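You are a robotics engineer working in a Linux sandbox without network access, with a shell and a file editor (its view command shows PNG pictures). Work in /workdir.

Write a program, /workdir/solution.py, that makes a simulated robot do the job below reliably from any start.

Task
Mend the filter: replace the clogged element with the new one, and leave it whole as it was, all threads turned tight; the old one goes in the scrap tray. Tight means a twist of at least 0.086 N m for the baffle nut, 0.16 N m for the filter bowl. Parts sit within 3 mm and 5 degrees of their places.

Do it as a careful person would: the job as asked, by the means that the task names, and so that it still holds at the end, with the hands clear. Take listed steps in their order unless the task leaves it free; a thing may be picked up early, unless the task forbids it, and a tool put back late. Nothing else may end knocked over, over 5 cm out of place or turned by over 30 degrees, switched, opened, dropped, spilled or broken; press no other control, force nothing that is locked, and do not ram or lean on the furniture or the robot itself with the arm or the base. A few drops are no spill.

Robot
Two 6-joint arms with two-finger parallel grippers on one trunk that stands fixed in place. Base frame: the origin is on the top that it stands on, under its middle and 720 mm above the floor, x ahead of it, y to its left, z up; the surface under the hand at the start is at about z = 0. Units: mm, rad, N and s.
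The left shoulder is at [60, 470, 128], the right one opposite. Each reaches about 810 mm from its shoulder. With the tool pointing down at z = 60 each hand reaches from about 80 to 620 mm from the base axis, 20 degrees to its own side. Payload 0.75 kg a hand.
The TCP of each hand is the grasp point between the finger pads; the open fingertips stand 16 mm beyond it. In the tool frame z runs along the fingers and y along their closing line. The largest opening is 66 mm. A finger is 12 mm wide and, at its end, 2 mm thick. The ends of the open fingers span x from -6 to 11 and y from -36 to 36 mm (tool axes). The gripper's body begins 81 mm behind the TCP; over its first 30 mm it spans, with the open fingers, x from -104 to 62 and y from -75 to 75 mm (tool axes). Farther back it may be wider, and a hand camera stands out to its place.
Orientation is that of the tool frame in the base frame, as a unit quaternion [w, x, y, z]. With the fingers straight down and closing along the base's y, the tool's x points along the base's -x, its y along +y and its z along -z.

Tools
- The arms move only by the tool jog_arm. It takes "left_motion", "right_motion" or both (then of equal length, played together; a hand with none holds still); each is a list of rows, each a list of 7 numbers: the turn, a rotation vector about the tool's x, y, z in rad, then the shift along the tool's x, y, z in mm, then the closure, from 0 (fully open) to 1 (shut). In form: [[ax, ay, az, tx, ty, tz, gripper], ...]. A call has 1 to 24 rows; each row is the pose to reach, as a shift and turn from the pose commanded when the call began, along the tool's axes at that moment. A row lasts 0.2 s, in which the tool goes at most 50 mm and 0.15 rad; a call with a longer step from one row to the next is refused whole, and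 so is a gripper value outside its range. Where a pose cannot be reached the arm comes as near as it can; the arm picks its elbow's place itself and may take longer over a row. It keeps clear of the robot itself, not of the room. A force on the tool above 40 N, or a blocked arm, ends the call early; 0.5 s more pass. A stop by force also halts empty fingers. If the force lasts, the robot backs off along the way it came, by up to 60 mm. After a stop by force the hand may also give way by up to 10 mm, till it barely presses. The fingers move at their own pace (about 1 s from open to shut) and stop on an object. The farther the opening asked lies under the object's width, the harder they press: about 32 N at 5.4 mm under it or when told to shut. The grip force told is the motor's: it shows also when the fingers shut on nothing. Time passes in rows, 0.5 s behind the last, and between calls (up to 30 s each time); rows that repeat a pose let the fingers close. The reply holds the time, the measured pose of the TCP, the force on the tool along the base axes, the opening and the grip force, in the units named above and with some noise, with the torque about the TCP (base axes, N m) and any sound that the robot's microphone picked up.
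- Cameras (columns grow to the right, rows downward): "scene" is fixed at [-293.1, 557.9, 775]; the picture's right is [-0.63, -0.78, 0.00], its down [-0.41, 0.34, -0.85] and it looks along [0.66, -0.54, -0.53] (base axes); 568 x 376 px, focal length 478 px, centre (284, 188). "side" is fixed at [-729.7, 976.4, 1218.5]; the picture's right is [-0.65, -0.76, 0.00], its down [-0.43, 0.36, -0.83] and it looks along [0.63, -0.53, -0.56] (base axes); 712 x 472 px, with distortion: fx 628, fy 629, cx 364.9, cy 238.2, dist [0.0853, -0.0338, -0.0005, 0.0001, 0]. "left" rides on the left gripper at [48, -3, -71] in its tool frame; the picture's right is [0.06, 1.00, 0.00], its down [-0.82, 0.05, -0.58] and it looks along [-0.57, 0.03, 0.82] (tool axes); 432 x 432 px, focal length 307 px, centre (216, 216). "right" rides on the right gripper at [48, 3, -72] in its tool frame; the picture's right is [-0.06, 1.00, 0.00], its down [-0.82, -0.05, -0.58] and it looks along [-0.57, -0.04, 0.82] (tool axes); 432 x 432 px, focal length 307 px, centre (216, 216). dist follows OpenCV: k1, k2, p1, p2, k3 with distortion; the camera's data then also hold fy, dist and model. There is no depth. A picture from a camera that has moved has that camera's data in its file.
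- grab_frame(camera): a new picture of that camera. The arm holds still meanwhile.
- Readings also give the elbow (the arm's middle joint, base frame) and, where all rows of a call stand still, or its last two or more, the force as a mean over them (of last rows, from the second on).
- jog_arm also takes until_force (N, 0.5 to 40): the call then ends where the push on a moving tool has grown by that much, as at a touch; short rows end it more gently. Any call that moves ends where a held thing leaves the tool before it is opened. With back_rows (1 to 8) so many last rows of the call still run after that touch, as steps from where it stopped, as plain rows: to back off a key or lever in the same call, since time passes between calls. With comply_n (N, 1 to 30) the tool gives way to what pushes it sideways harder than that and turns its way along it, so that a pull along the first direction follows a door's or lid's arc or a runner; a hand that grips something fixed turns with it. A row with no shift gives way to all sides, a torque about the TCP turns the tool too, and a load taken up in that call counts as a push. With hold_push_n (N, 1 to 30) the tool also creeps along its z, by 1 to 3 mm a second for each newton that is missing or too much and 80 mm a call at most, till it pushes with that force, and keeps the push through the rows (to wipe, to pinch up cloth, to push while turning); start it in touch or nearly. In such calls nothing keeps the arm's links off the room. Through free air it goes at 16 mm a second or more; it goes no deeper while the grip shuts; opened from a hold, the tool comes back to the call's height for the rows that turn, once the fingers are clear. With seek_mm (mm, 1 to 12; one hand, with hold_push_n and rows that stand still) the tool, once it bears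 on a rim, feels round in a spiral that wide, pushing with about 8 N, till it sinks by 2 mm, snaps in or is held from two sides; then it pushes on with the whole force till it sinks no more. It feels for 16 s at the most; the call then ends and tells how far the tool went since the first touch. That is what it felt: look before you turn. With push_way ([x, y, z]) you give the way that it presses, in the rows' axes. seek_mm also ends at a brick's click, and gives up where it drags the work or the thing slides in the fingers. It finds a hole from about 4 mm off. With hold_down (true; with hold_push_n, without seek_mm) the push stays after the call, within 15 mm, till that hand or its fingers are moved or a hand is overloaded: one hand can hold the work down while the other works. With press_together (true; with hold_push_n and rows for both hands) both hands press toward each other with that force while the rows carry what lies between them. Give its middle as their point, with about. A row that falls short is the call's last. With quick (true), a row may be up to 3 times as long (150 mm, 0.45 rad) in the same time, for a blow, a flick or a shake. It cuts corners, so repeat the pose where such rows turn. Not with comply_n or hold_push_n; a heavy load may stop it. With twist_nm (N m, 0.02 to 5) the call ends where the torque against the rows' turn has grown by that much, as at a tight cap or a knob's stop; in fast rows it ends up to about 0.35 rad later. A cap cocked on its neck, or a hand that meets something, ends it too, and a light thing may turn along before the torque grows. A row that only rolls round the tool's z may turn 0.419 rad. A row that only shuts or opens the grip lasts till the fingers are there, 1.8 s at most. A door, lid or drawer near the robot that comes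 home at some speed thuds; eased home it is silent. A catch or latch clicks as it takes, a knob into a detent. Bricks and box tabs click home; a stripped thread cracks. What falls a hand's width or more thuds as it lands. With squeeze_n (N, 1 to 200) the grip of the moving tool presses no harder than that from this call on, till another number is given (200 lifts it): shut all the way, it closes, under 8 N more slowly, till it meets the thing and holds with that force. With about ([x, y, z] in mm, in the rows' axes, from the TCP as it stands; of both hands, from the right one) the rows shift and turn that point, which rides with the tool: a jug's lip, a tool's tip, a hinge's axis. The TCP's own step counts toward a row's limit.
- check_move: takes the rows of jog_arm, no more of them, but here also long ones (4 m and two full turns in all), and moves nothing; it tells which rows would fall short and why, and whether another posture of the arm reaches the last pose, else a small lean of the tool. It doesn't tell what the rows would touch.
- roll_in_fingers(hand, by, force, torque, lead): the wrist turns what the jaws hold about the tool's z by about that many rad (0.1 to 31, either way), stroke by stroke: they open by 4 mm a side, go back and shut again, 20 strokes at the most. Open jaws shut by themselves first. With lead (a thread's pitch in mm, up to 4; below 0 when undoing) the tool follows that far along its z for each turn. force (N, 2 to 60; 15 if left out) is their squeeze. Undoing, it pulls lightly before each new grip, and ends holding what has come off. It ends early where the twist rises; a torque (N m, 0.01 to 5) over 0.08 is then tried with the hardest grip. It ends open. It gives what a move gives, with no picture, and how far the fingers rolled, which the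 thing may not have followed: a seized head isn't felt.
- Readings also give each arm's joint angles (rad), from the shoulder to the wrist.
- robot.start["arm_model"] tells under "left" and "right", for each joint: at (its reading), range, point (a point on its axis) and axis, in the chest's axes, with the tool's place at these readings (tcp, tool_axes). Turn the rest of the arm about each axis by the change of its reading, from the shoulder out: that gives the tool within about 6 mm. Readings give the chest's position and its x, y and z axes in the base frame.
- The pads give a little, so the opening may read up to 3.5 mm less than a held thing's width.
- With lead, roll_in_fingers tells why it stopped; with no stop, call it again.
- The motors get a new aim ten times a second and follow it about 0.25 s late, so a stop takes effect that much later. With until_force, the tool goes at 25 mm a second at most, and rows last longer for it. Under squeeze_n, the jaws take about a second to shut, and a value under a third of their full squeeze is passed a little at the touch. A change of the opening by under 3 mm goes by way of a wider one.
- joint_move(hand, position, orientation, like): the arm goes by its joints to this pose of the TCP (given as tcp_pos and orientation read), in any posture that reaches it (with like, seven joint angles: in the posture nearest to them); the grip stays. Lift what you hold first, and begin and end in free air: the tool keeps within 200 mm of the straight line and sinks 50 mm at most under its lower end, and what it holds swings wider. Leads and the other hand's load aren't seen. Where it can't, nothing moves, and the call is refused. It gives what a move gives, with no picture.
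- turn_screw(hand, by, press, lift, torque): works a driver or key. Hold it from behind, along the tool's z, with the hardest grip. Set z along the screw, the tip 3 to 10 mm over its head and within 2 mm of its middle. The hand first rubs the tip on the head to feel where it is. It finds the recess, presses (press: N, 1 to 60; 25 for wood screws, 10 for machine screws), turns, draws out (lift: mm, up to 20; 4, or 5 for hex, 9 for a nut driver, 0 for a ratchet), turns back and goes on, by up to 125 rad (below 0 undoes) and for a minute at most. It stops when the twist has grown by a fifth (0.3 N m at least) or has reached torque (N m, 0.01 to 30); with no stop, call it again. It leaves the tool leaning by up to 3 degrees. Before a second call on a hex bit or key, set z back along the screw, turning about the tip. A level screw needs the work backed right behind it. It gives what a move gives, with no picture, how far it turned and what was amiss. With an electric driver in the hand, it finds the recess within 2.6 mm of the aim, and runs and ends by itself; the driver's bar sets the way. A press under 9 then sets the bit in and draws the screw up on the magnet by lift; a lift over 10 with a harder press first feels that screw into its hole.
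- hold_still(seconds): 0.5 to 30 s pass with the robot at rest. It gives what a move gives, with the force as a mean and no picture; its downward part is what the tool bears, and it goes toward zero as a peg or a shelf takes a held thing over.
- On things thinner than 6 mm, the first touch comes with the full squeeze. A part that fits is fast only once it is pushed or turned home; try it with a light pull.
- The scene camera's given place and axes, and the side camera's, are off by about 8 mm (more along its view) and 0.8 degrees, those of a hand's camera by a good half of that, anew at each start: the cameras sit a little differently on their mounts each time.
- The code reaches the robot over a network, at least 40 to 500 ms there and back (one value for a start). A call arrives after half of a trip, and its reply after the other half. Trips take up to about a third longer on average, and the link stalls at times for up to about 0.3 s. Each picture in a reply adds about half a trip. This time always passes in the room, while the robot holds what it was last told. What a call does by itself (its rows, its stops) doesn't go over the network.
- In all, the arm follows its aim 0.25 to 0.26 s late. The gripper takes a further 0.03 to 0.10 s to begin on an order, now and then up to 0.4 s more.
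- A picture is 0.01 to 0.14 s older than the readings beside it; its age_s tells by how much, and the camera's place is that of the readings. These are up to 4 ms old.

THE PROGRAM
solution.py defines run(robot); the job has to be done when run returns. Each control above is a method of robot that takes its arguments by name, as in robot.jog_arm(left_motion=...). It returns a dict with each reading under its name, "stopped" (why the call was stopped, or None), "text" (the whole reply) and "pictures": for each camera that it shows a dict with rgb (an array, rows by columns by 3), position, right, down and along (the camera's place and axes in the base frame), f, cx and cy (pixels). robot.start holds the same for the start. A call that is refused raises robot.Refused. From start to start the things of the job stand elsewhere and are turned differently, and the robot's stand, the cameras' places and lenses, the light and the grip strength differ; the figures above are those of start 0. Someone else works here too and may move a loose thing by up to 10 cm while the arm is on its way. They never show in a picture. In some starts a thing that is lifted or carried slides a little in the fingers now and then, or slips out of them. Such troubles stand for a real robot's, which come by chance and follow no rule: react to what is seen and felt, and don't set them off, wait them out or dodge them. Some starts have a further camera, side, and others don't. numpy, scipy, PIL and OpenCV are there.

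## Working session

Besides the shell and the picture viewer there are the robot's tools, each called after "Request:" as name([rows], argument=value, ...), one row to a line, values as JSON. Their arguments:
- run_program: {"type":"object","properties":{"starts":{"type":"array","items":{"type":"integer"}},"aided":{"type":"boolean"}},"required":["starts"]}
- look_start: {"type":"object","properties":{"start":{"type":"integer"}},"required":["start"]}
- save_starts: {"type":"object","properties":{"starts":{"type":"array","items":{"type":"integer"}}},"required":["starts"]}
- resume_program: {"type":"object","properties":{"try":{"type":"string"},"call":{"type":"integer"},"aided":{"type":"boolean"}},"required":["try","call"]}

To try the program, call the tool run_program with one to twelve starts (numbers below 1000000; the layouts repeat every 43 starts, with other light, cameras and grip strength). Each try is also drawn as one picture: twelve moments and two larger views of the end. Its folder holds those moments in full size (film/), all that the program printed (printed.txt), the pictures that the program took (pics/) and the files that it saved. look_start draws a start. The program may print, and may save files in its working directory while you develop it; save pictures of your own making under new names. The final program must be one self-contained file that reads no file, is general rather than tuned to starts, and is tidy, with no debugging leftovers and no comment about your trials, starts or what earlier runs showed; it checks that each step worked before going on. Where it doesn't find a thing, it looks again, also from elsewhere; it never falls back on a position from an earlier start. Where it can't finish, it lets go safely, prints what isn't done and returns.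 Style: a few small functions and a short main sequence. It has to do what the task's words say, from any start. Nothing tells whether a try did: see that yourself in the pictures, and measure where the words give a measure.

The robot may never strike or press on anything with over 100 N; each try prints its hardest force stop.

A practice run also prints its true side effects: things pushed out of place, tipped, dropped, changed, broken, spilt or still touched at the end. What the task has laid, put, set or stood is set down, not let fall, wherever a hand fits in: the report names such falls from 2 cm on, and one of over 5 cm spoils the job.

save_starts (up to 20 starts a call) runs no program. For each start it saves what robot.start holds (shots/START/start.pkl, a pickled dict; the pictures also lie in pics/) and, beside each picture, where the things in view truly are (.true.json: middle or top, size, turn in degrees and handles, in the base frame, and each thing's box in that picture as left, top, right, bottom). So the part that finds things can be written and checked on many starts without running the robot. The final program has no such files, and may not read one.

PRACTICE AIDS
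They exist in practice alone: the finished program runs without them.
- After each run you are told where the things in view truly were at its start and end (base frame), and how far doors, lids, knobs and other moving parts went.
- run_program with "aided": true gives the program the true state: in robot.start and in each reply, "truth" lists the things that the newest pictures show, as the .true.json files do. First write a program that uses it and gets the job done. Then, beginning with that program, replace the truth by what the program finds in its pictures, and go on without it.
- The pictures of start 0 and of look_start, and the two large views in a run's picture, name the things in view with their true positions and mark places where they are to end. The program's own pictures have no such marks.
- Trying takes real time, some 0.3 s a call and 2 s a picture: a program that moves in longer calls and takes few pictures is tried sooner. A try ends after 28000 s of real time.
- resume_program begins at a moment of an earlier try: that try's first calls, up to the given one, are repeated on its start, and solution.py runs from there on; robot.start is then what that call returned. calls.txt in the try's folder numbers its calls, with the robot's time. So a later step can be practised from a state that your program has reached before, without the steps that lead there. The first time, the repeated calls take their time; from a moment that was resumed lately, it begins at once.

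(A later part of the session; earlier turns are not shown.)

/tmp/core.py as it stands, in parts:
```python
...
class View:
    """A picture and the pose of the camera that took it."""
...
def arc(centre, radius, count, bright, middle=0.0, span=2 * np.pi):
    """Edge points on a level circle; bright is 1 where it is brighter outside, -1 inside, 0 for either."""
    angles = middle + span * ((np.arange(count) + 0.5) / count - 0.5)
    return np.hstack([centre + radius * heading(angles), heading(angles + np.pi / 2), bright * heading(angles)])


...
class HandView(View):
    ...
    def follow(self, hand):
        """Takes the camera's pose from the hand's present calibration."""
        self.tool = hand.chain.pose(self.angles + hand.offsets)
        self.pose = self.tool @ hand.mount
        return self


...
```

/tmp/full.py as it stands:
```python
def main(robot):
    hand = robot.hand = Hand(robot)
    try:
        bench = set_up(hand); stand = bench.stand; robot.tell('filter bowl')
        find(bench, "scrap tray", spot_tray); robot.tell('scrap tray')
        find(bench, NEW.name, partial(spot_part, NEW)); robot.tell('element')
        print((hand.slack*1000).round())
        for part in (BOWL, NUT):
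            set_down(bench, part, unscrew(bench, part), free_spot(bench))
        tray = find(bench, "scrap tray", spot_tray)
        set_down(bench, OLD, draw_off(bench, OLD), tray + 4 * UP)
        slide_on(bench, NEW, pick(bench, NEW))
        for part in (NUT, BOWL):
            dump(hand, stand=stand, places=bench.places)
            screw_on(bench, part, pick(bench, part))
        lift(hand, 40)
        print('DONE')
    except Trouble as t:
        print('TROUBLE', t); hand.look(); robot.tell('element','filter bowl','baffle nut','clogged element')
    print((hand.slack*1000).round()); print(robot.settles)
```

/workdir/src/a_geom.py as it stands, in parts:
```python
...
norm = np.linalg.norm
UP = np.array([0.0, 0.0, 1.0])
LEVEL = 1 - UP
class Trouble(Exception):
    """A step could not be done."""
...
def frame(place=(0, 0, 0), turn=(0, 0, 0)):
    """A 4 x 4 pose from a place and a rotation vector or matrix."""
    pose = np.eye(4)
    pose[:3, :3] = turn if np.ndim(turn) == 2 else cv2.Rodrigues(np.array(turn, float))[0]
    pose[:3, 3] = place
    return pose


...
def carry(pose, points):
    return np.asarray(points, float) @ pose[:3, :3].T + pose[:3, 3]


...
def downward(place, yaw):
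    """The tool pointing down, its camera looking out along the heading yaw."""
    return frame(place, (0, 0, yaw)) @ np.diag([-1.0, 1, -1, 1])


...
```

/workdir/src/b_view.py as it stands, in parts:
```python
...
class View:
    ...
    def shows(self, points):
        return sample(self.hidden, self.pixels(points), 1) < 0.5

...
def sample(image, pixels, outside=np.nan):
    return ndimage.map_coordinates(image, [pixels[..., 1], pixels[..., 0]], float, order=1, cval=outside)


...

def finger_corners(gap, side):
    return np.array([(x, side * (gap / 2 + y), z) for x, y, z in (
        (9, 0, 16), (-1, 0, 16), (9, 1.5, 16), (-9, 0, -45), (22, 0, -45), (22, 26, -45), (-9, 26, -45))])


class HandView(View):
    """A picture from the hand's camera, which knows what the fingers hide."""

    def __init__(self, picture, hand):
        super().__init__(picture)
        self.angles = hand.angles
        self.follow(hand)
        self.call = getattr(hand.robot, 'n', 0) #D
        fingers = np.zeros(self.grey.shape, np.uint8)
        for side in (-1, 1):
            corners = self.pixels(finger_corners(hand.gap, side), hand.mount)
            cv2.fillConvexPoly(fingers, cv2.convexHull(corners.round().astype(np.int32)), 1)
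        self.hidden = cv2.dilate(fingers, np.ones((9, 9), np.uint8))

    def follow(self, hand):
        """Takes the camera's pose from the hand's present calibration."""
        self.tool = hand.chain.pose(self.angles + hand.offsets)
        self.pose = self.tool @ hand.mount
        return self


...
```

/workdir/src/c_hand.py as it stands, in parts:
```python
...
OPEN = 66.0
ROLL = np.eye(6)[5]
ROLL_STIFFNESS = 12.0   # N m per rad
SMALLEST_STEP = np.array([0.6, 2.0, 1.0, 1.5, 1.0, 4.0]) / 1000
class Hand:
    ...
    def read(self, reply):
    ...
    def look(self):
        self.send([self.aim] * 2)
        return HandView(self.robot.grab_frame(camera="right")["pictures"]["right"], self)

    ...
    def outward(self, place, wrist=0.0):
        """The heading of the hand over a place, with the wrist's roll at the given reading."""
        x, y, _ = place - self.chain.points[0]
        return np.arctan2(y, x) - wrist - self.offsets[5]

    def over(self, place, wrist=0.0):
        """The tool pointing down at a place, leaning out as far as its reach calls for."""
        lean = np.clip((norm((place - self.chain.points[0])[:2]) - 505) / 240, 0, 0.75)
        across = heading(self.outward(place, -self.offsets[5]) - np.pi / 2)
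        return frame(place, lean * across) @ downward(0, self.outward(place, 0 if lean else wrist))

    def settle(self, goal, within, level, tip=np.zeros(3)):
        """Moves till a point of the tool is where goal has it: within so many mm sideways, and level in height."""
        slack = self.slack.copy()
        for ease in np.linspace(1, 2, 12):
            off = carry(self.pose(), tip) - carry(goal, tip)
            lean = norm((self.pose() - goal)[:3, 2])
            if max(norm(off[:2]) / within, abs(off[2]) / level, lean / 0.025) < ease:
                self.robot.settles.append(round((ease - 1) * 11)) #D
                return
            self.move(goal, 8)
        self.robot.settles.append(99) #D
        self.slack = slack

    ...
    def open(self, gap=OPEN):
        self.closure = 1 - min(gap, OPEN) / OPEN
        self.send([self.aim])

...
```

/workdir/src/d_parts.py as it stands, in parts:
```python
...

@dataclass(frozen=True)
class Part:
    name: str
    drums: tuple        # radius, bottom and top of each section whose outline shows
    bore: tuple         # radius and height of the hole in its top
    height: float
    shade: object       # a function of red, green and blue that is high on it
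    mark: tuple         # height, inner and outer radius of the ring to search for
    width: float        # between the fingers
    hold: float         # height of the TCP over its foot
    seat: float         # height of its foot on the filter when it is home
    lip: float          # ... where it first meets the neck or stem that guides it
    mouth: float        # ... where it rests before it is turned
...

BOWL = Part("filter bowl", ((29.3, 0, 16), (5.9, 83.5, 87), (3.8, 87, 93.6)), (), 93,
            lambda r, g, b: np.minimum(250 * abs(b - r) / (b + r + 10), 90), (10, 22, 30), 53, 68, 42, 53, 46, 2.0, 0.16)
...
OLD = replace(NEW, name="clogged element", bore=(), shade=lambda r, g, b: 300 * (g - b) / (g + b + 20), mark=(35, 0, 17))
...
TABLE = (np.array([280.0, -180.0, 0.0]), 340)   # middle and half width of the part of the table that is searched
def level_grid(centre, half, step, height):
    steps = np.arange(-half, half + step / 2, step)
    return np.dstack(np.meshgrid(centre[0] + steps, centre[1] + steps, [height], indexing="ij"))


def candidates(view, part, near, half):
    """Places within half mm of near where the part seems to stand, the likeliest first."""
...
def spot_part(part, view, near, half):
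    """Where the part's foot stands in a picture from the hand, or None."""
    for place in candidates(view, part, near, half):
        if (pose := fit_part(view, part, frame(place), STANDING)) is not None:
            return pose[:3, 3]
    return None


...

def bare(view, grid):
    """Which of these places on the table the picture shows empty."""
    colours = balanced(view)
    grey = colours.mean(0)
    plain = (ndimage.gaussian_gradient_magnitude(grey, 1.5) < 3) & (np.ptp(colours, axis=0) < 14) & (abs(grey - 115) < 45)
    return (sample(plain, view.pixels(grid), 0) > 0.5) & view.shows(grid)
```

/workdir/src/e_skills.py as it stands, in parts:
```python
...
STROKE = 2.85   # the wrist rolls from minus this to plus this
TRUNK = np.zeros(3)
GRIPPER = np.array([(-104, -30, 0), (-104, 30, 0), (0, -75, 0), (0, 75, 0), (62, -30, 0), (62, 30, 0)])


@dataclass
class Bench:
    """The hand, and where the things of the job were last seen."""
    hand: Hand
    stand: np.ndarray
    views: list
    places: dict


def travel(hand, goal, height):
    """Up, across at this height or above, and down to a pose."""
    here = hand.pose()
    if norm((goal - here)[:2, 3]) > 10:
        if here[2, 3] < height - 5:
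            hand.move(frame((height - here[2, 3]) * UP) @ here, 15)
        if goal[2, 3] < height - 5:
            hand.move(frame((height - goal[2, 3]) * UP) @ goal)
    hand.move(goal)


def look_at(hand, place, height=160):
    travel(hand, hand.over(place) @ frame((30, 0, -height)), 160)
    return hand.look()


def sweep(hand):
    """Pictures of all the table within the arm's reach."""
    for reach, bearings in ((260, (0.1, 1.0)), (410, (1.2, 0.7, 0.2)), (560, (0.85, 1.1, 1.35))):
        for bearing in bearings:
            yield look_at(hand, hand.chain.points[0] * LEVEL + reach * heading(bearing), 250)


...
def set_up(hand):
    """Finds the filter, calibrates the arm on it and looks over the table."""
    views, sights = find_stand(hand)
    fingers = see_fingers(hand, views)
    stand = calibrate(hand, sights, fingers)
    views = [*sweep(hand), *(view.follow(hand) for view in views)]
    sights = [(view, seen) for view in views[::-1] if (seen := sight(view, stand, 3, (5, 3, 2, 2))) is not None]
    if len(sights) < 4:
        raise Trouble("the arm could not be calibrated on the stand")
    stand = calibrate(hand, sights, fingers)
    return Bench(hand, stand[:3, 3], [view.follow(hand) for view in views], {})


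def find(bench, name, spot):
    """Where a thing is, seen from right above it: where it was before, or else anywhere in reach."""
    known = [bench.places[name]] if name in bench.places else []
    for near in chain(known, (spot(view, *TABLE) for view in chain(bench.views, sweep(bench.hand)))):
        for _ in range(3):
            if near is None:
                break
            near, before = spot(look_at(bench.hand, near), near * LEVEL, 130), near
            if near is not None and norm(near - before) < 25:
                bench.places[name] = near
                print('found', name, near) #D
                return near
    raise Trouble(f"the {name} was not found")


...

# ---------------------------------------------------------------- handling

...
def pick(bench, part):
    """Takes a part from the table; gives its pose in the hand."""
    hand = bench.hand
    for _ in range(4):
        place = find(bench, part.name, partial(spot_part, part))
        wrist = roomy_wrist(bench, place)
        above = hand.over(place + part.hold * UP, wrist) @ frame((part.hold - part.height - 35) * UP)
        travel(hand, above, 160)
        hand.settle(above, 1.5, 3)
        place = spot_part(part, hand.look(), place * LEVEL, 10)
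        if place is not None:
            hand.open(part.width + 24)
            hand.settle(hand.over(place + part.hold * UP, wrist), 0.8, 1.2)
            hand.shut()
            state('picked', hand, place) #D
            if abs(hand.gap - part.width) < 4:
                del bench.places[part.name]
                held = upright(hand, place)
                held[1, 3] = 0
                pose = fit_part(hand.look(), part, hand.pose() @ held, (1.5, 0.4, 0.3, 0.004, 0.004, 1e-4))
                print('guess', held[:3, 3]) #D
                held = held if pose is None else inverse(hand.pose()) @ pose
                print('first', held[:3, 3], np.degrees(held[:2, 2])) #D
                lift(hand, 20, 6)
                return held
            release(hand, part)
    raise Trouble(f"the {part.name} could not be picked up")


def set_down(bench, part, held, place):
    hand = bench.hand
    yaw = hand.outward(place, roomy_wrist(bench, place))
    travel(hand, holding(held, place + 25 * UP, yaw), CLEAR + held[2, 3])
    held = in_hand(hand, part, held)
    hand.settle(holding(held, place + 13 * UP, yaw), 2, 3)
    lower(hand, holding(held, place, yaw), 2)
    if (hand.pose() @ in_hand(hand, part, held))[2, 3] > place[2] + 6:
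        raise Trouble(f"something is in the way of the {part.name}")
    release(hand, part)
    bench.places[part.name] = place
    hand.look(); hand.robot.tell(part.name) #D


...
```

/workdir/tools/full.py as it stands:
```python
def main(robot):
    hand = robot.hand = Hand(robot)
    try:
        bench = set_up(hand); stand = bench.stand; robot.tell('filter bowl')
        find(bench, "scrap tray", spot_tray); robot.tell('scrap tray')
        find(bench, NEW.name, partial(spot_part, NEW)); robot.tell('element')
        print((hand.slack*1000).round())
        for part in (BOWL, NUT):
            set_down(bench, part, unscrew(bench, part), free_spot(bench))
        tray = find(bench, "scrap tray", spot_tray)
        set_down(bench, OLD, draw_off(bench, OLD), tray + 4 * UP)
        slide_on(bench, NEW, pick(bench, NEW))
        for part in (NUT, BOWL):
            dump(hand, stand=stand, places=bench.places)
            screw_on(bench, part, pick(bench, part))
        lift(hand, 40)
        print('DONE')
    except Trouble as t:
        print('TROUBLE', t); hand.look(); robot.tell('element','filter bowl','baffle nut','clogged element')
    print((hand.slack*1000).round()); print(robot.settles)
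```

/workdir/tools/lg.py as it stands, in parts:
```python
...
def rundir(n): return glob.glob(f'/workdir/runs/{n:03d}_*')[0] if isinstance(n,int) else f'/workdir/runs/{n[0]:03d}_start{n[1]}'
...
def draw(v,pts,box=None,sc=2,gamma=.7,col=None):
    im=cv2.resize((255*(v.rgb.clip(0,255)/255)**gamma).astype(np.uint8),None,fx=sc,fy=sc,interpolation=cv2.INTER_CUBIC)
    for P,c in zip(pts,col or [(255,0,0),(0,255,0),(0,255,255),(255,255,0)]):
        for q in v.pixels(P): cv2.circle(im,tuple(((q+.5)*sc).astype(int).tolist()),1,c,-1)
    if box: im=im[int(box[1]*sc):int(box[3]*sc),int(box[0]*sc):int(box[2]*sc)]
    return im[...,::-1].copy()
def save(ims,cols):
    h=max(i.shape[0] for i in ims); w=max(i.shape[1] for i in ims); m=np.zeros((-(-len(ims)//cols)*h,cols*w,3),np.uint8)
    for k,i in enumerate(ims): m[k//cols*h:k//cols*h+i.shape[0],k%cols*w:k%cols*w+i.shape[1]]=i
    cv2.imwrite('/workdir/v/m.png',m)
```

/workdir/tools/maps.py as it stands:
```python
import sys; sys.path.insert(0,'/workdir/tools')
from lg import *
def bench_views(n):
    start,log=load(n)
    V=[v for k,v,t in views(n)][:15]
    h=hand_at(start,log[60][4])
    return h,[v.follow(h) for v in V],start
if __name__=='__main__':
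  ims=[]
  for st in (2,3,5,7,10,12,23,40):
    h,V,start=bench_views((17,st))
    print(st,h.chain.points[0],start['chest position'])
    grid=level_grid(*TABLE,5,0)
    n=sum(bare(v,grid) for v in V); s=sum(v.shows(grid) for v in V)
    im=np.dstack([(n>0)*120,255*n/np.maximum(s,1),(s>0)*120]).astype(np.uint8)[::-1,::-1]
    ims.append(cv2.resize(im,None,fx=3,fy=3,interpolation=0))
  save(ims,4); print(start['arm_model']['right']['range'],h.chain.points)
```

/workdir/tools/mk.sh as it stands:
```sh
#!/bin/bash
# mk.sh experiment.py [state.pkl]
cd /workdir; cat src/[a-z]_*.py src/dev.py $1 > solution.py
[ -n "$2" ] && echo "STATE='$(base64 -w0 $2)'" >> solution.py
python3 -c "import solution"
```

View /workdir/v/m.png

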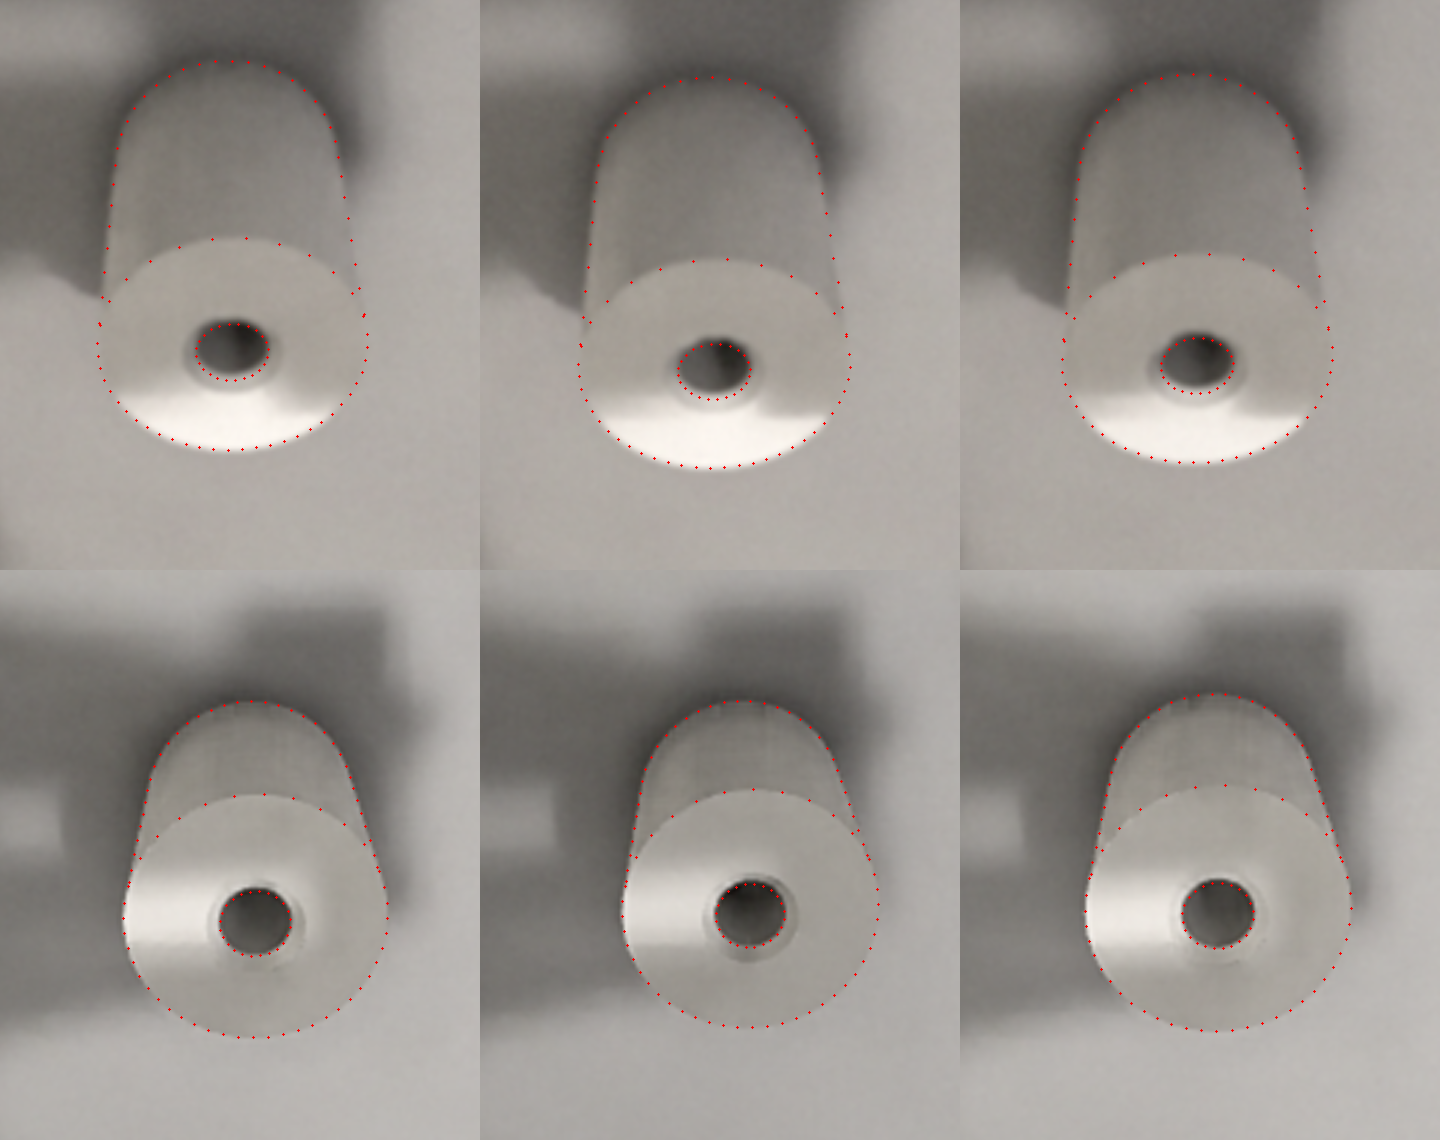

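```bash
cd /workdir && python3 - <<'E'
import re
def sub(f,a,b):
    s=open(f).read(); assert s.count(a)==1,(f,a,s.count(a)); open(f,'w').write(s.replace(a,b))
def between(f,a,z,b):
    s=open(f).read(); i=s.index(a); j=s.index(z,i); open(f,'w').write(s[:i]+b+s[j:])
B,C,D,E_='src/b_view.py','src/c_hand.py','src/d_parts.py','src/e_skills.py'
between(B,'def finger_corners','class HandView','''def finger_points(gap, side, length):
    """Points along the corners of a finger, from its tip back, in the tool frame."""
    return np.array([(x, side * (gap / 2 + y), 16 - back) for back in np.linspace(0, length, 8)
                     for x in (-1 - 0.13 * back, 9 + 0.21 * back) for y in (0, 1.5 + 0.4 * back)])


''')
sub(B,'finger_corners(hand.gap, side)','finger_points(hand.gap, side, 61)')
between(C,'        """The tool pointing down at a place, leaning','    def settle','''        """The tool pointing down at a place, leaning out about its closing line as far as its reach calls for."""
        lean = max(norm((place - self.chain.points[0])[:2]) - 505, 0) / 240 / max(np.cos(wrist), 0.01)
        return downward(place, self.outward(place, wrist)) @ frame(turn=(0, -min(lean, MOST_LEAN), 0))

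''')
sub(C,'ROLL = np.eye(6)[5]\n','MOST_LEAN = 0.8\nROLL = np.eye(6)[5]\n')
sub(D,'''@dataclass(frozen=True)
class Part:
    name: str
    drums: tuple        # radius, bottom and top of each section whose outline shows
    bore: tuple         # radius and height of the hole in its top
    height: float
''','''@dataclass(frozen=True)
class Thing:
    name: str
    radius: float
    height: float


@dataclass(frozen=True)
class Part(Thing):
    drums: tuple        # radius, bottom and top of each section whose outline shows
    bore: tuple         # radius and height of the hole in its top
''')
between(D,'BOWL = Part','OLD = ','''TRAY = Thing("scrap tray", 75, 20)
BOWL = Part("filter bowl", 29, 93, ((29.3, 0, 16), (5.9, 83.5, 87), (3.8, 87, 93.6)), (),
            lambda r, g, b: np.minimum(250 * abs(b - r) / (b + r + 10), 90), (10, 22, 30), 53, 68, 42, 53, 46, 2.0, 0.16)
NUT = Part("baffle nut", 19, 16, ((19, 0, 3.3), (13.5, 3.3, 16.3)), (3.2, 16.3),
           lambda r, g, b: -(r + g + b) / 3, (5, 0, 19), 26.5, 22.5, 93.6, 103, 100, 1.0, 0.086)
NEW = Part("new element", 16, 40, ((16, 0, 39.6),), (4.3, 38.4),
           lambda r, g, b: (r + g + b) / 3, (40, 5, 16), 31, 33, 53.6, 103, 53.6)
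''')
sub(D,'    for place in candidates(view, part, near, half):\n','    for place in (*candidates(view, part, near, half), near):\n')
between(D,'def bare','    colours = balanced','''def bare(view, grid):
    """Which of these places on the table the picture shows empty."""
''')
open(D,'a').write('''

def free_room(views, grid, least, known=False):
    """How far each place on a 5 mm grid is from anything unknown on the table that is at least this wide."""
    seen = sum(view.shows(grid) for view in views)
    taken = (sum(bare(view, grid) for view in views) < 0.4 * seen) & ~np.array(known)
    return 5 * ndimage.distance_transform_edt(~ndimage.binary_opening(taken, np.ones((least // 5, least // 5))))
''')
between(E_,'TRUNK = ','def travel','''TRUNK = np.zeros(3)
GRID = level_grid(*TABLE, 5, 0)
GRIPPER = np.array([(x, y, z) for x, z in ((-104, -81), (-60, -81), (30, -55), (70, -55)) for y in (-25, 0, 25)])


@dataclass
class Bench:
    """The hand, and where the things of the job were last seen."""
    hand: Hand
    stand: np.ndarray
    views: list
    places: dict

    def posts(self):
        """The known things, as upright cylinders: foot, radius and height."""
        return [(TRUNK, 55, 500), (self.stand, 72, 9), (self.stand, 46, 53), (self.stand, 16, 112),
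                *((place, thing.radius, thing.height) for thing, place in self.places.items())]

    def elbow_room(self):
        """How far each place on the grid is from any large thing that is not part of the job."""
        known = np.any([norm((GRID - foot) * LEVEL, axis=2) < 1.25 * radius for foot, radius, _ in self.posts()], 0)
        return free_room(self.views, GRID, 50, known)


''')
sub(E_,'((260, (0.1, 1.0)), (410','((220, (0.1, 1.1)), (410')
between(E_,'def find(bench','# ---------------------------------------------------------------- handling','''def find(bench, thing):
    """Where a thing is, seen from right above it: where it was before, or else anywhere in reach."""
    spot = spot_tray if thing is TRAY else partial(spot_part, thing)
    known = [bench.places[thing]] if thing in bench.places else []
    for near in chain(known, (spot(view, *TABLE) for view in chain(bench.views, sweep(bench.hand)))):
        for _ in range(3):
            if near is None:
                break
            near, before = spot(look_at(bench.hand, near), near * LEVEL, 130), near
            if near is not None and norm(near - before) < 25:
                bench.places[thing] = near
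                print('found', thing.name, near) #D
                return near
    raise Trouble(f"the {thing.name} was not found")


def free_spot(bench):
    """A bare place on the table near the stand, with room around it for the hand."""
    unseen = 5 * ndimage.distance_transform_edt(sum(view.shows(GRID) for view in bench.views))
    reach = norm((GRID - bench.hand.chain.points[0]) * LEVEL, axis=2)
    margins = [free_room(bench.views, GRID, 15) - 45, unseen - 30, bench.elbow_room() - 125, reach - 200, 505 - reach]
    margins += [norm((GRID - foot) * LEVEL, axis=2) - radius - min(30 + height, 110) for foot, radius, height in bench.posts()]
    score = np.minimum(np.min(margins, 0), 35) - 0.05 * norm(GRID - bench.stand, axis=2)
    print('spot', GRID.reshape(-1, 3)[score.argmax()], np.array([m.ravel()[score.argmax()] for m in margins]).round()) #D
    return GRID.reshape(-1, 3)[score.argmax()]


def roomy_wrist(bench, part, place):
    """The wrist's roll that keeps the open hand clearest of all else while it is at a part on the table."""
    hand, room = bench.hand, bench.elbow_room()
    shape = np.vstack([GRIPPER, *(finger_points(part.width + 24, side, 97) for side in (-1, 1))])
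    posts = [post for post in bench.posts() if norm((post[0] - place)[:2]) > 25]

    def crowding(wrist):
        tool = hand.over(place + part.hold * UP, wrist)
        body = carry(tool, shape)
        gaps = [np.maximum(norm((body - foot)[:, :2], axis=1) - radius, body[:, 2] - height) for foot, radius, height in posts]
        gaps.append(sample(room, (body - GRID[0, 0])[:, 1::-1] / 5, 99))
        return np.sum(np.maximum(20 - np.min(gaps, 1), 0) ** 2) + 5 * abs(wrist) + (norm(tool[:2, 2]) / 0.35) ** 10

    wrist = min(np.arange(-2.7, 2.8, 0.15), key=crowding) #D
    print('wrist', round(wrist, 2), round(crowding(wrist)), round(crowding(0))) #D
    return min(np.arange(-2.7, 2.8, 0.15), key=crowding)


''')
between(E_,'        place = find(bench, part.name','            hand.settle(hand.over(place + part.hold * UP, wrist), 0.8','''        place = find(bench, part)
        wrist = roomy_wrist(bench, part, place)
        above = hand.over(place + part.hold * UP, wrist) @ frame((part.hold - part.height - 35) * UP)
        hand.open(part.width + 24)
        travel(hand, above, 160)
        hand.settle(above, 1.5, 3)
        place = spot_part(part, hand.look(), place * LEVEL, 10)
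        if place is not None and norm(place - bench.places[part]) < 10:
''')
sub(E_,'del bench.places[part.name]','del bench.places[part]')
sub(E_,'roomy_wrist(bench, place))','roomy_wrist(bench, part, place))')
sub(E_,'bench.places[part.name] = place','bench.places[part] = place')
f='tools/full.py'; s=open(f).read().replace('"scrap tray", spot_tray','TRAY').replace('NEW.name, partial(spot_part, NEW)','NEW').replace(", places=bench.places",", places={k.name: v for k, v in bench.places.items()}"); open(f,'w').write(s)
open('tools/ed.py','w').write('''B,C,D,S,A='src/b_view.py','src/c_hand.py','src/d_parts.py','src/e_skills.py','src/a_geom.py'
def sub(f,a,b):
    s=open(f).read(); assert s.count(a)==1,(f,a,s.count(a)); open(f,'w').write(s.replace(a,b))
def between(f,a,z,b):
    s=open(f).read(); i=s.index(a); j=s.index(z,i) if z else len(s); open(f,'w').write(s[:i]+b+s[j:])
''')
E
cat > /tmp/a.py <<'E'
import sys,time; sys.path.insert(0,'tools')
from maps import *
import re
ims=[]
for st in (2,3,5,7,10,12,23,40):
    h,V,start=bench_views((17,st))
    txt=open(rundir((17,st))+'/printed.txt').read()
    g=lambda n:np.array(re.search('found '+n+r' \[(.*?)\]',txt).group(1).split(),float)
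    stand=np.array(re.findall(r'calib \d+ \[.*?\] \[.*?\] \[(.*?)\]',txt)[-1].split(),float)
    b=Bench(h,stand,V,{TRAY:g('scrap tray'),NEW:g('new element')})
    t=time.time()
    for p in (BOWL,NUT): b.places[p]=free_spot(b)
    for p in (BOWL,NUT,NEW): roomy_wrist(b,p,b.places[p])
    roomy_wrist(b,OLD,b.places[TRAY])
    print(st,time.time()-t, h.over(b.places[NEW])[:3,2])
    im=np.dstack([b.elbow_room().clip(0,125)*2,free_room(V,GRID,15).clip(0,45)*5,0*GRID[...,0]]).astype(np.uint8)
    for p in (BOWL,NUT,NEW): im[norm((GRID-b.places[p])*LEVEL,axis=2)<p.radius]=(0,0,255)
    ims.append(cv2.resize(im[::-1,::-1],None,fx=2.4,fy=2.4,interpolation=0))
save(ims,4)
E
python3 /tmp/a.py
```

```text
spot [ 435. -265.    0.] [ 37. 190.  66. 227.  78. 344. 132. 114. 117.  40. 264.]
spot [ 125. -210.    0.] [ 45.  30. 240.  68. 237.  79. 103.  85.  88.  33. 236. 176.]
wrist -0.0 0 0
wrist -0.0 0 0
wrist 0.45 3 53
wrist -0.0 0 0
2 11.818073987960815 [ 0.13  0.29 -0.95]
spot [ 130. -210.    0.] [ 38.  35. 212.  69. 236.  82. 101.  83.  86.  47. 164.]
spot [ 450. -350.    0.] [ 36. 181.  36. 208.  97. 405. 215. 197. 200.  52. 368. 210.]
wrist -0.0 0 0
wrist -0.0 0 0
wrist -0.0 0 0
wrist -0.0 0 0
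3 10.513968229293823 [ 0.01  0.06 -1.  ]
spot [ 270. -315.    0.] [ 36.  39.  43.  61. 244. 250. 172. 154. 157.  48.  74.]
spot [ 380. -450.    0.] [ 42. 110.  46. 121. 184. 424. 327. 309. 312. 222. 204.  35.]
wrist -0.0 0 0
wrist -0.0 0 0
wrist -0.0 0 0
wrist -0.0 0 0
5 9.834622144699097 [ 0.  0. -1.]
spot [ 125. -210.    0.] [ 45.  34. 156.  68. 237.  79.  70.  52.  55.  34.  34.]
spot [ 305. -520.    0.] [108.  30.  30.  50. 255. 438. 345. 327. 330. 181. 376. 219.]
wrist -0.0 0 0
wrist -0.0 0 0
wrist 0.6 7 131
wrist -0.0 0 0
7 10.367981910705566 [ 0.  0. -1.]
spot [ 455. -280.    0.] [ 40. 211.  36. 238.  67. 369. 191. 173. 176.  37. 270.]
spot [ 300. -405.    0.] [ 41.  35. 219.  49. 256. 339. 227. 209. 212.  38. 224.  60.]
wrist -0.0 0 0
wrist -0.0 0 0
wrist -0.0 0 0
wrist -0.0 0 0
10 10.459228515625 [ 0.  0. -1.]
spot [ 160. -170.    0.] [ 47.  95. 205. 116. 189.  68.  54.  36.  39.  68. 171.]
spot [ 295. -380.    0.] [ 40.  35. 169.  52. 253. 316. 192. 174. 177.  36. 240. 111.]
wrist -0.0 0 0
wrist -0.0 0 0
wrist -0.6 246 636
wrist -0.0 0 0
12 10.10717225074768 [ 0.05  0.06 -1.  ]
spot [ 155. -160.    0.] [ 40.  90. 140. 124. 181.  58.  53.  35.  38.  49.  71.]
spot [ 445. -265.    0.] [ 36. 198.  77. 236.  69. 353. 221. 203. 206.  37. 344. 169.]
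wrist -0.0 0 0
wrist -0.0 0 0
wrist -0.6 734 2063
wrist -0.0 0 0
23 10.41161060333252 [ 0.  0. -1.]
spot [ 350. -210.    0.] [ 35. 167.  74. 190. 115. 243.  54.  36.  39.  39.  62.]
spot [ 305. -380.    0.] [ 54.  35. 230.  61. 244. 322. 207. 189. 192.  64. 232.  37.]
wrist -0.0 0 0
wrist -0.0 0 0
wrist -0.6 37 400
wrist -0.0 0 0
40 10.629432678222656 [ 0.09  0.09 -0.99]
```

View /workdir/v/m.png

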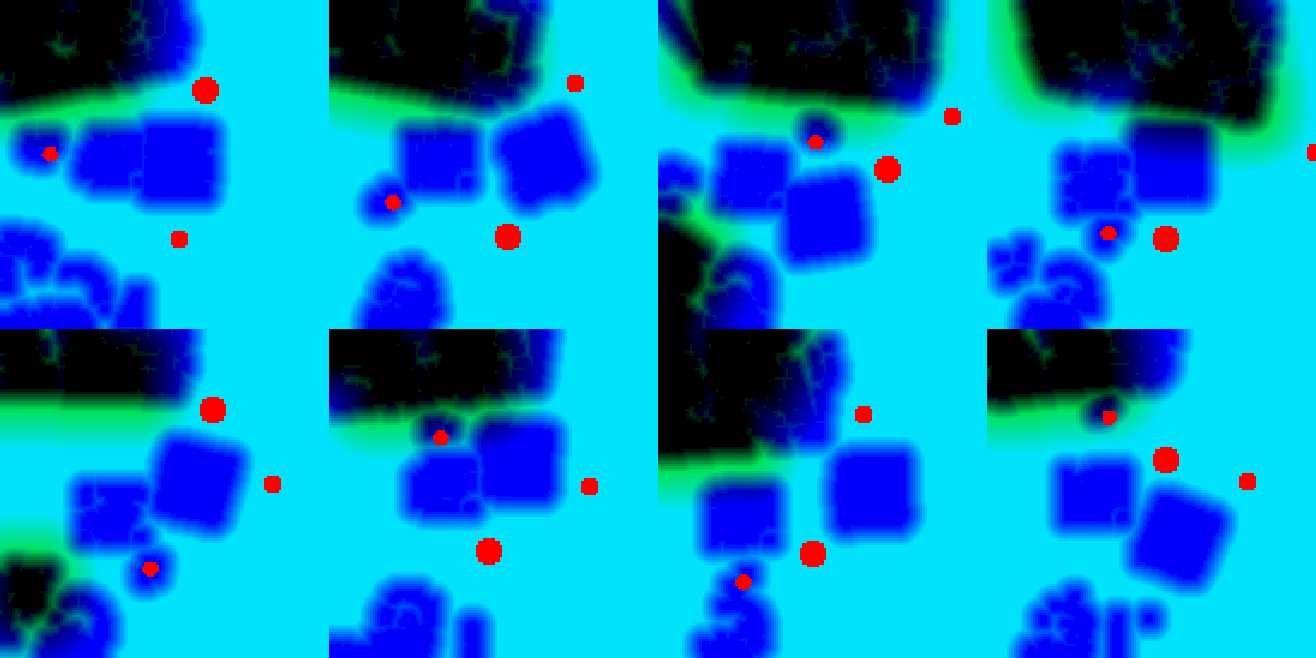

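```bash
cd /workdir && cat > /tmp/b.py <<'E'
import sys,time; sys.path.insert(0,'tools')
from maps import *
ims=[]
h,V,start=bench_views((17,23))
pts=[np.vstack([arc(z*UP,r,40,0)[:,:3]]) for r,z in ((55,0),(55,60),(35,100),(35,150))]
for v in [View(start['pictures']['scene']),V[3],V[14]]:
    ims.append(draw(v,pts,sc=1.4))
save(ims,3)
E
python3 /tmp/b.py
```

```text
(no output)
```

View /workdir/v/m.png

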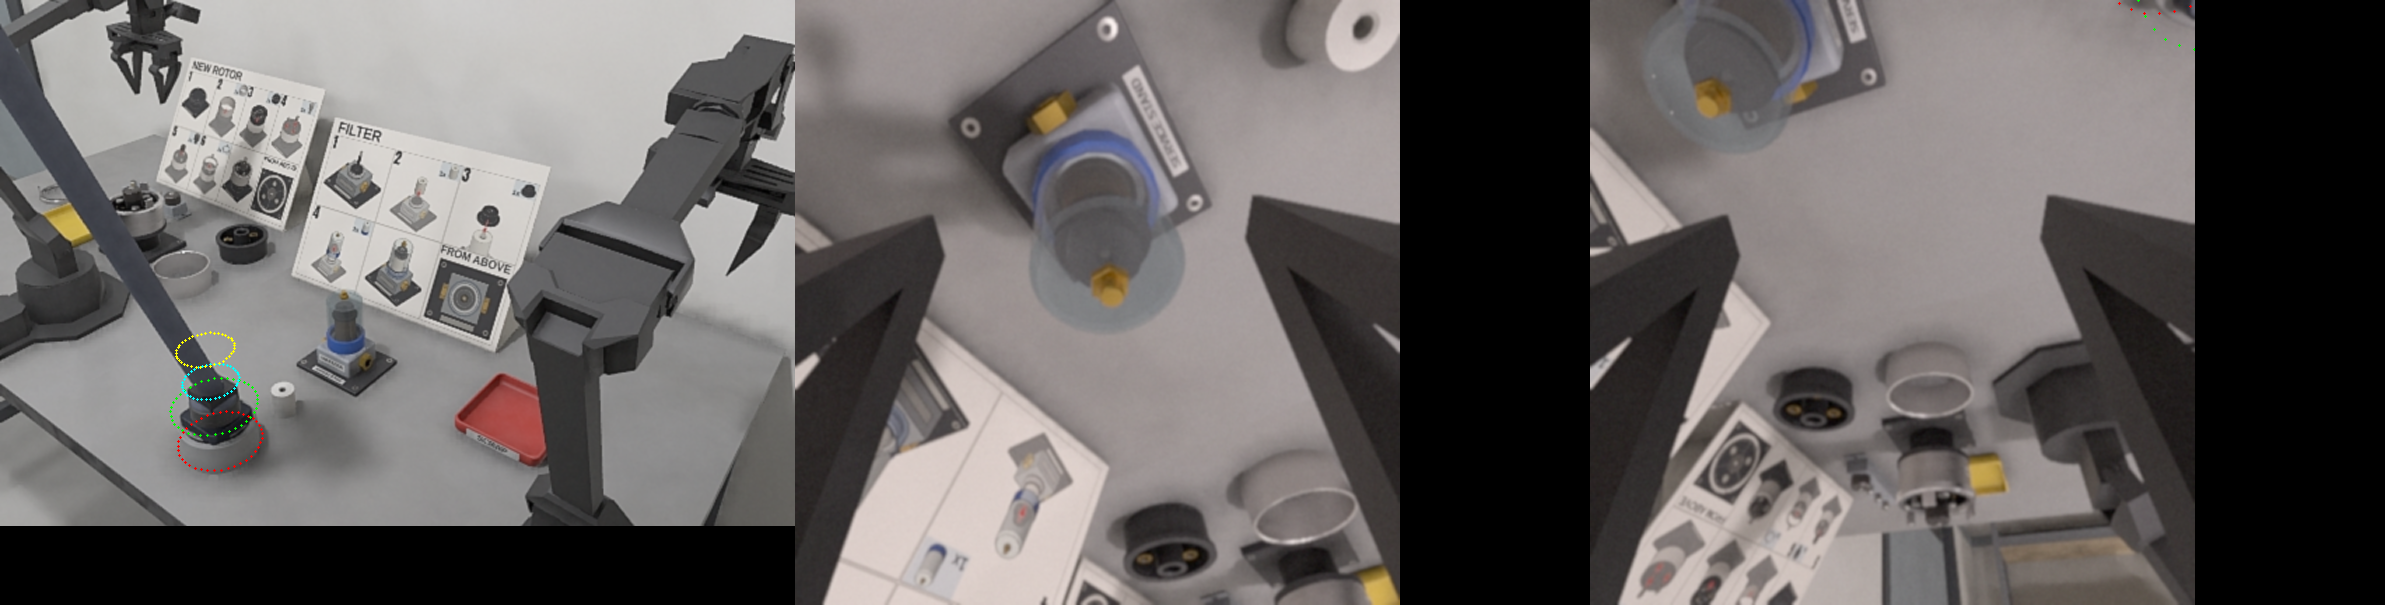

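```bash
cd /workdir && python3 - <<'E'
import sys; sys.path.insert(0,'tools')
from ed import *
between(D,'def free_room',None,'''def clutter(views, grid):
    """Which of these places on the table are taken, and which were not seen."""
    seen = sum(view.shows(grid) for view in views)
    return ndimage.binary_opening(sum(bare(view, grid) for view in views) < 0.4 * seen), seen == 0
''')
sub(S,'''    places: dict

''','''    taken: np.ndarray
    unseen: np.ndarray
    places: dict

''')
sub(S,'[(TRUNK, 55, 500), ','[(TRUNK, 52, 55), (TRUNK, 35, 500), ')
sub(S,'''        return free_room(self.views, GRID, 50, known)
''','''        blobs, _ = ndimage.label(self.taken & ~known)
        return distance_from((blobs > 0) & (np.bincount(blobs.ravel())[blobs] > 200))


def distance_from(mask):
    return 5 * ndimage.distance_transform_edt(~np.pad(mask, 1, constant_values=True))[1:-1, 1:-1]
''')
between(S,'    unseen = 5 *','    margins += ','''    reach = norm((GRID - bench.hand.chain.points[0]) * LEVEL, axis=2)
    margins = [distance_from(bench.taken) - 45, distance_from(bench.unseen) - 20, bench.elbow_room() - 125, reach - 200, 505 - reach]
''')
sub(S,'''    return Bench(hand, stand[:3, 3], [view.follow(hand) for view in views], {})''','''    views = [view.follow(hand) for view in views]
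    return Bench(hand, stand[:3, 3], views, *clutter(views, GRID), {})''')
sub('/tmp/a.py','V,{TRAY','V,*clutter(V,GRID),{TRAY'); sub('/tmp/a.py','free_room(V,GRID,15)','distance_from(b.taken)')
E
python3 /tmp/a.py | grep -v 'wrist -0.0 0 0' | cut -c1-120
```

```text
spot [ 120. -200.    0.] [ 50.  35.  60.  76. 229.  96.  88. 101.  83.  86.  38. 231.]
spot [ 395. -340.    0.] [ 36. 134.  40. 159. 146. 384. 376. 178. 160. 163.  53. 324. 170.]
wrist 0.45 3 53
2 0.1372368335723877 [ 0.13  0.29 -0.95]
spot [ 135. -200.    0.] [ 38.  35.  75.  80. 225. 104.  96.  91.  73.  76.  47. 153.]
spot [ 405. -380.    0.] [ 19. 125.  20. 157. 148. 418. 410. 223. 205. 208.  30. 372. 185.]
3 0.12915444374084473 [ 0.01  0.06 -1.  ]
spot [ 260. -320.    0.] [ 36.  40.  37.  50. 255. 275. 267. 177. 159. 162.  46.  82.]
spot [125. -65.   0.] [  0.  67.   5. 210.  95.   4.  -4.  14.  -4.  -1.  -6. 139. 150.]
wrist -0.15 1 5
5 0.12241935729980469 [ 0.  0. -1.]
spot [ 120. -210.    0.] [ 50.  40.  60.  67. 238. 105.  97.  73.  55.  58.  39.  35.]
spot [145.  25.   0.] [  8. 120.  15. 302.   3.  10.   2.  22.   4.   7. 152.  29.  97.]
wrist 0.6 7 131
7 0.16197896003723145 [ 0.  0. -1.]
spot [ 430. -355.    0.] [ 38. 150.  36. 187. 118. 421. 413. 232. 214. 217.  49. 282.]
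spot [ 150. -260.    0.] [ 26.  25.  90.  28. 277. 163. 155.  94.  76.  79.  24.  27. 157.]
10 0.13558220863342285 [ 0.  0. -1.]
spot [ 160. -170.    0.] [ 47. 105. 100. 116. 189.  96.  88.  54.  36.  39.  68. 171.]
spot [ 280. -370.    0.] [ 31.  30.  30.  42. 263. 327. 319. 182. 164. 167.  32. 236.  94.]
wrist -0.6 249 636
12 0.12207746505737305 [ 0.05  0.06 -1.  ]
spot [ 155. -160.    0.] [ 40. 100.  95. 124. 181.  86.  78.  53.  35.  38.  49.  71.]
spot [ 440. -345.    0.] [ 36. 160.  36. 200. 105. 422. 414. 283. 265. 268.  46. 391. 201.]
wrist -0.6 149 879
23 0.16570353507995605 [ 0.  0. -1.]
spot [ 355. -220.    0.] [ 36. 172.  35. 187. 118. 281. 273.  65.  47.  50.  43.  68.]
spot [ 460. -360.    0.] [120. 145.  40. 215.  90. 447. 439. 239. 221. 224. 177. 184.  36.]
wrist 1.35 104 400
40 0.16228604316711426 [ 0.09  0.09 -0.99]
```

View /workdir/v/m.png

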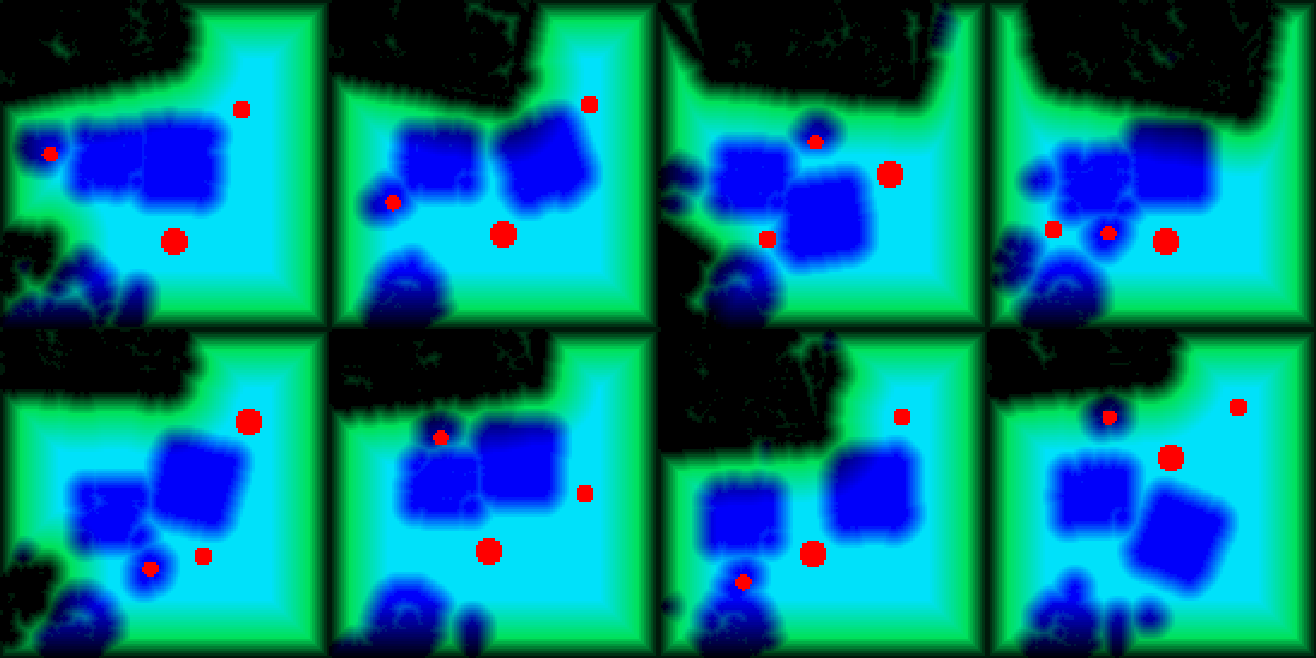

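```bash
cd /workdir && python3 - <<'E'
import sys; sys.path.insert(0,'tools')
from ed import *
sub(S,'ndimage.distance_transform_edt(~np.pad(mask, 1, constant_values=True))[1:-1, 1:-1]','ndimage.distance_transform_edt(~mask)')
sub(D,'''    return ndimage.binary_opening(sum(bare(view, grid) for view in views) < 0.4 * seen), seen == 0''','''    return ndimage.binary_opening(sum(bare(view, grid) for view in views) < 0.4 * seen), ~ndimage.binary_erosion(seen)''')
E
python3 /tmp/a.py | grep spot | cut -c1-120; tools/mk.sh tools/full.py
```

```text
spot [ 120. -205.    0.] [ 50.  35. 140.  72. 233. 101.  93. 104.  86.  89.  38. 235.]
spot [ 395. -340.    0.] [ 36. 129.  40. 159. 146. 384. 376. 178. 160. 163.  53. 324. 167.]
spot [ 135. -205.    0.] [ 36.  35. 145.  76. 229. 108. 100.  94.  76.  79.  45. 158.]
spot [ 405. -400.    0.] [ 36. 100.  39. 152. 153. 432. 424. 242. 224. 227.  44. 390. 194.]
spot [ 260. -320.    0.] [ 36.  36.  37.  50. 255. 275. 267. 177. 159. 162.  46.  82.]
spot [ 310. -475.    0.] [107.  25.  27.  50. 255. 430. 422. 336. 318. 321. 206. 224.  24.]
spot [ 120. -210.    0.] [ 50.  37. 160.  67. 238. 105.  97.  73.  55.  58.  39.  35.]
spot [145.  25.   0.] [  8. 115. 169. 302.   3.  10.   2.  22.   4.   7. 152.  29.  97.]
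spot [ 295. -405.    0.] [ 42.  35. 158.  44. 261. 364. 356. 226. 208. 211.  38. 221.]
spot [ 470. -375.    0.] [ 82. 125.  38. 221.  84. 464. 456. 272. 254. 257.  93. 327.  39.]
spot [ 160. -170.    0.] [ 47. 101. 197. 116. 189.  96.  88.  54.  36.  39.  68. 171.]
spot [ 295. -380.    0.] [ 40.  40. 112.  52. 253. 344. 336. 192. 174. 177.  36. 240. 111.]
spot [ 155. -160.    0.] [ 40.  97. 107. 124. 181.  86.  78.  53.  35.  38.  49.  71.]
spot [ 440. -345.    0.] [ 36. 155.  36. 200. 105. 422. 414. 283. 265. 268.  46. 391. 201.]
spot [ 355. -220.    0.] [ 36. 168.  35. 187. 118. 281. 273.  65.  47.  50.  43.  68.]
spot [ 305. -390.    0.] [ 61.  37. 162.  58. 247. 358. 350. 217. 199. 202.  72. 242.  38.]
```

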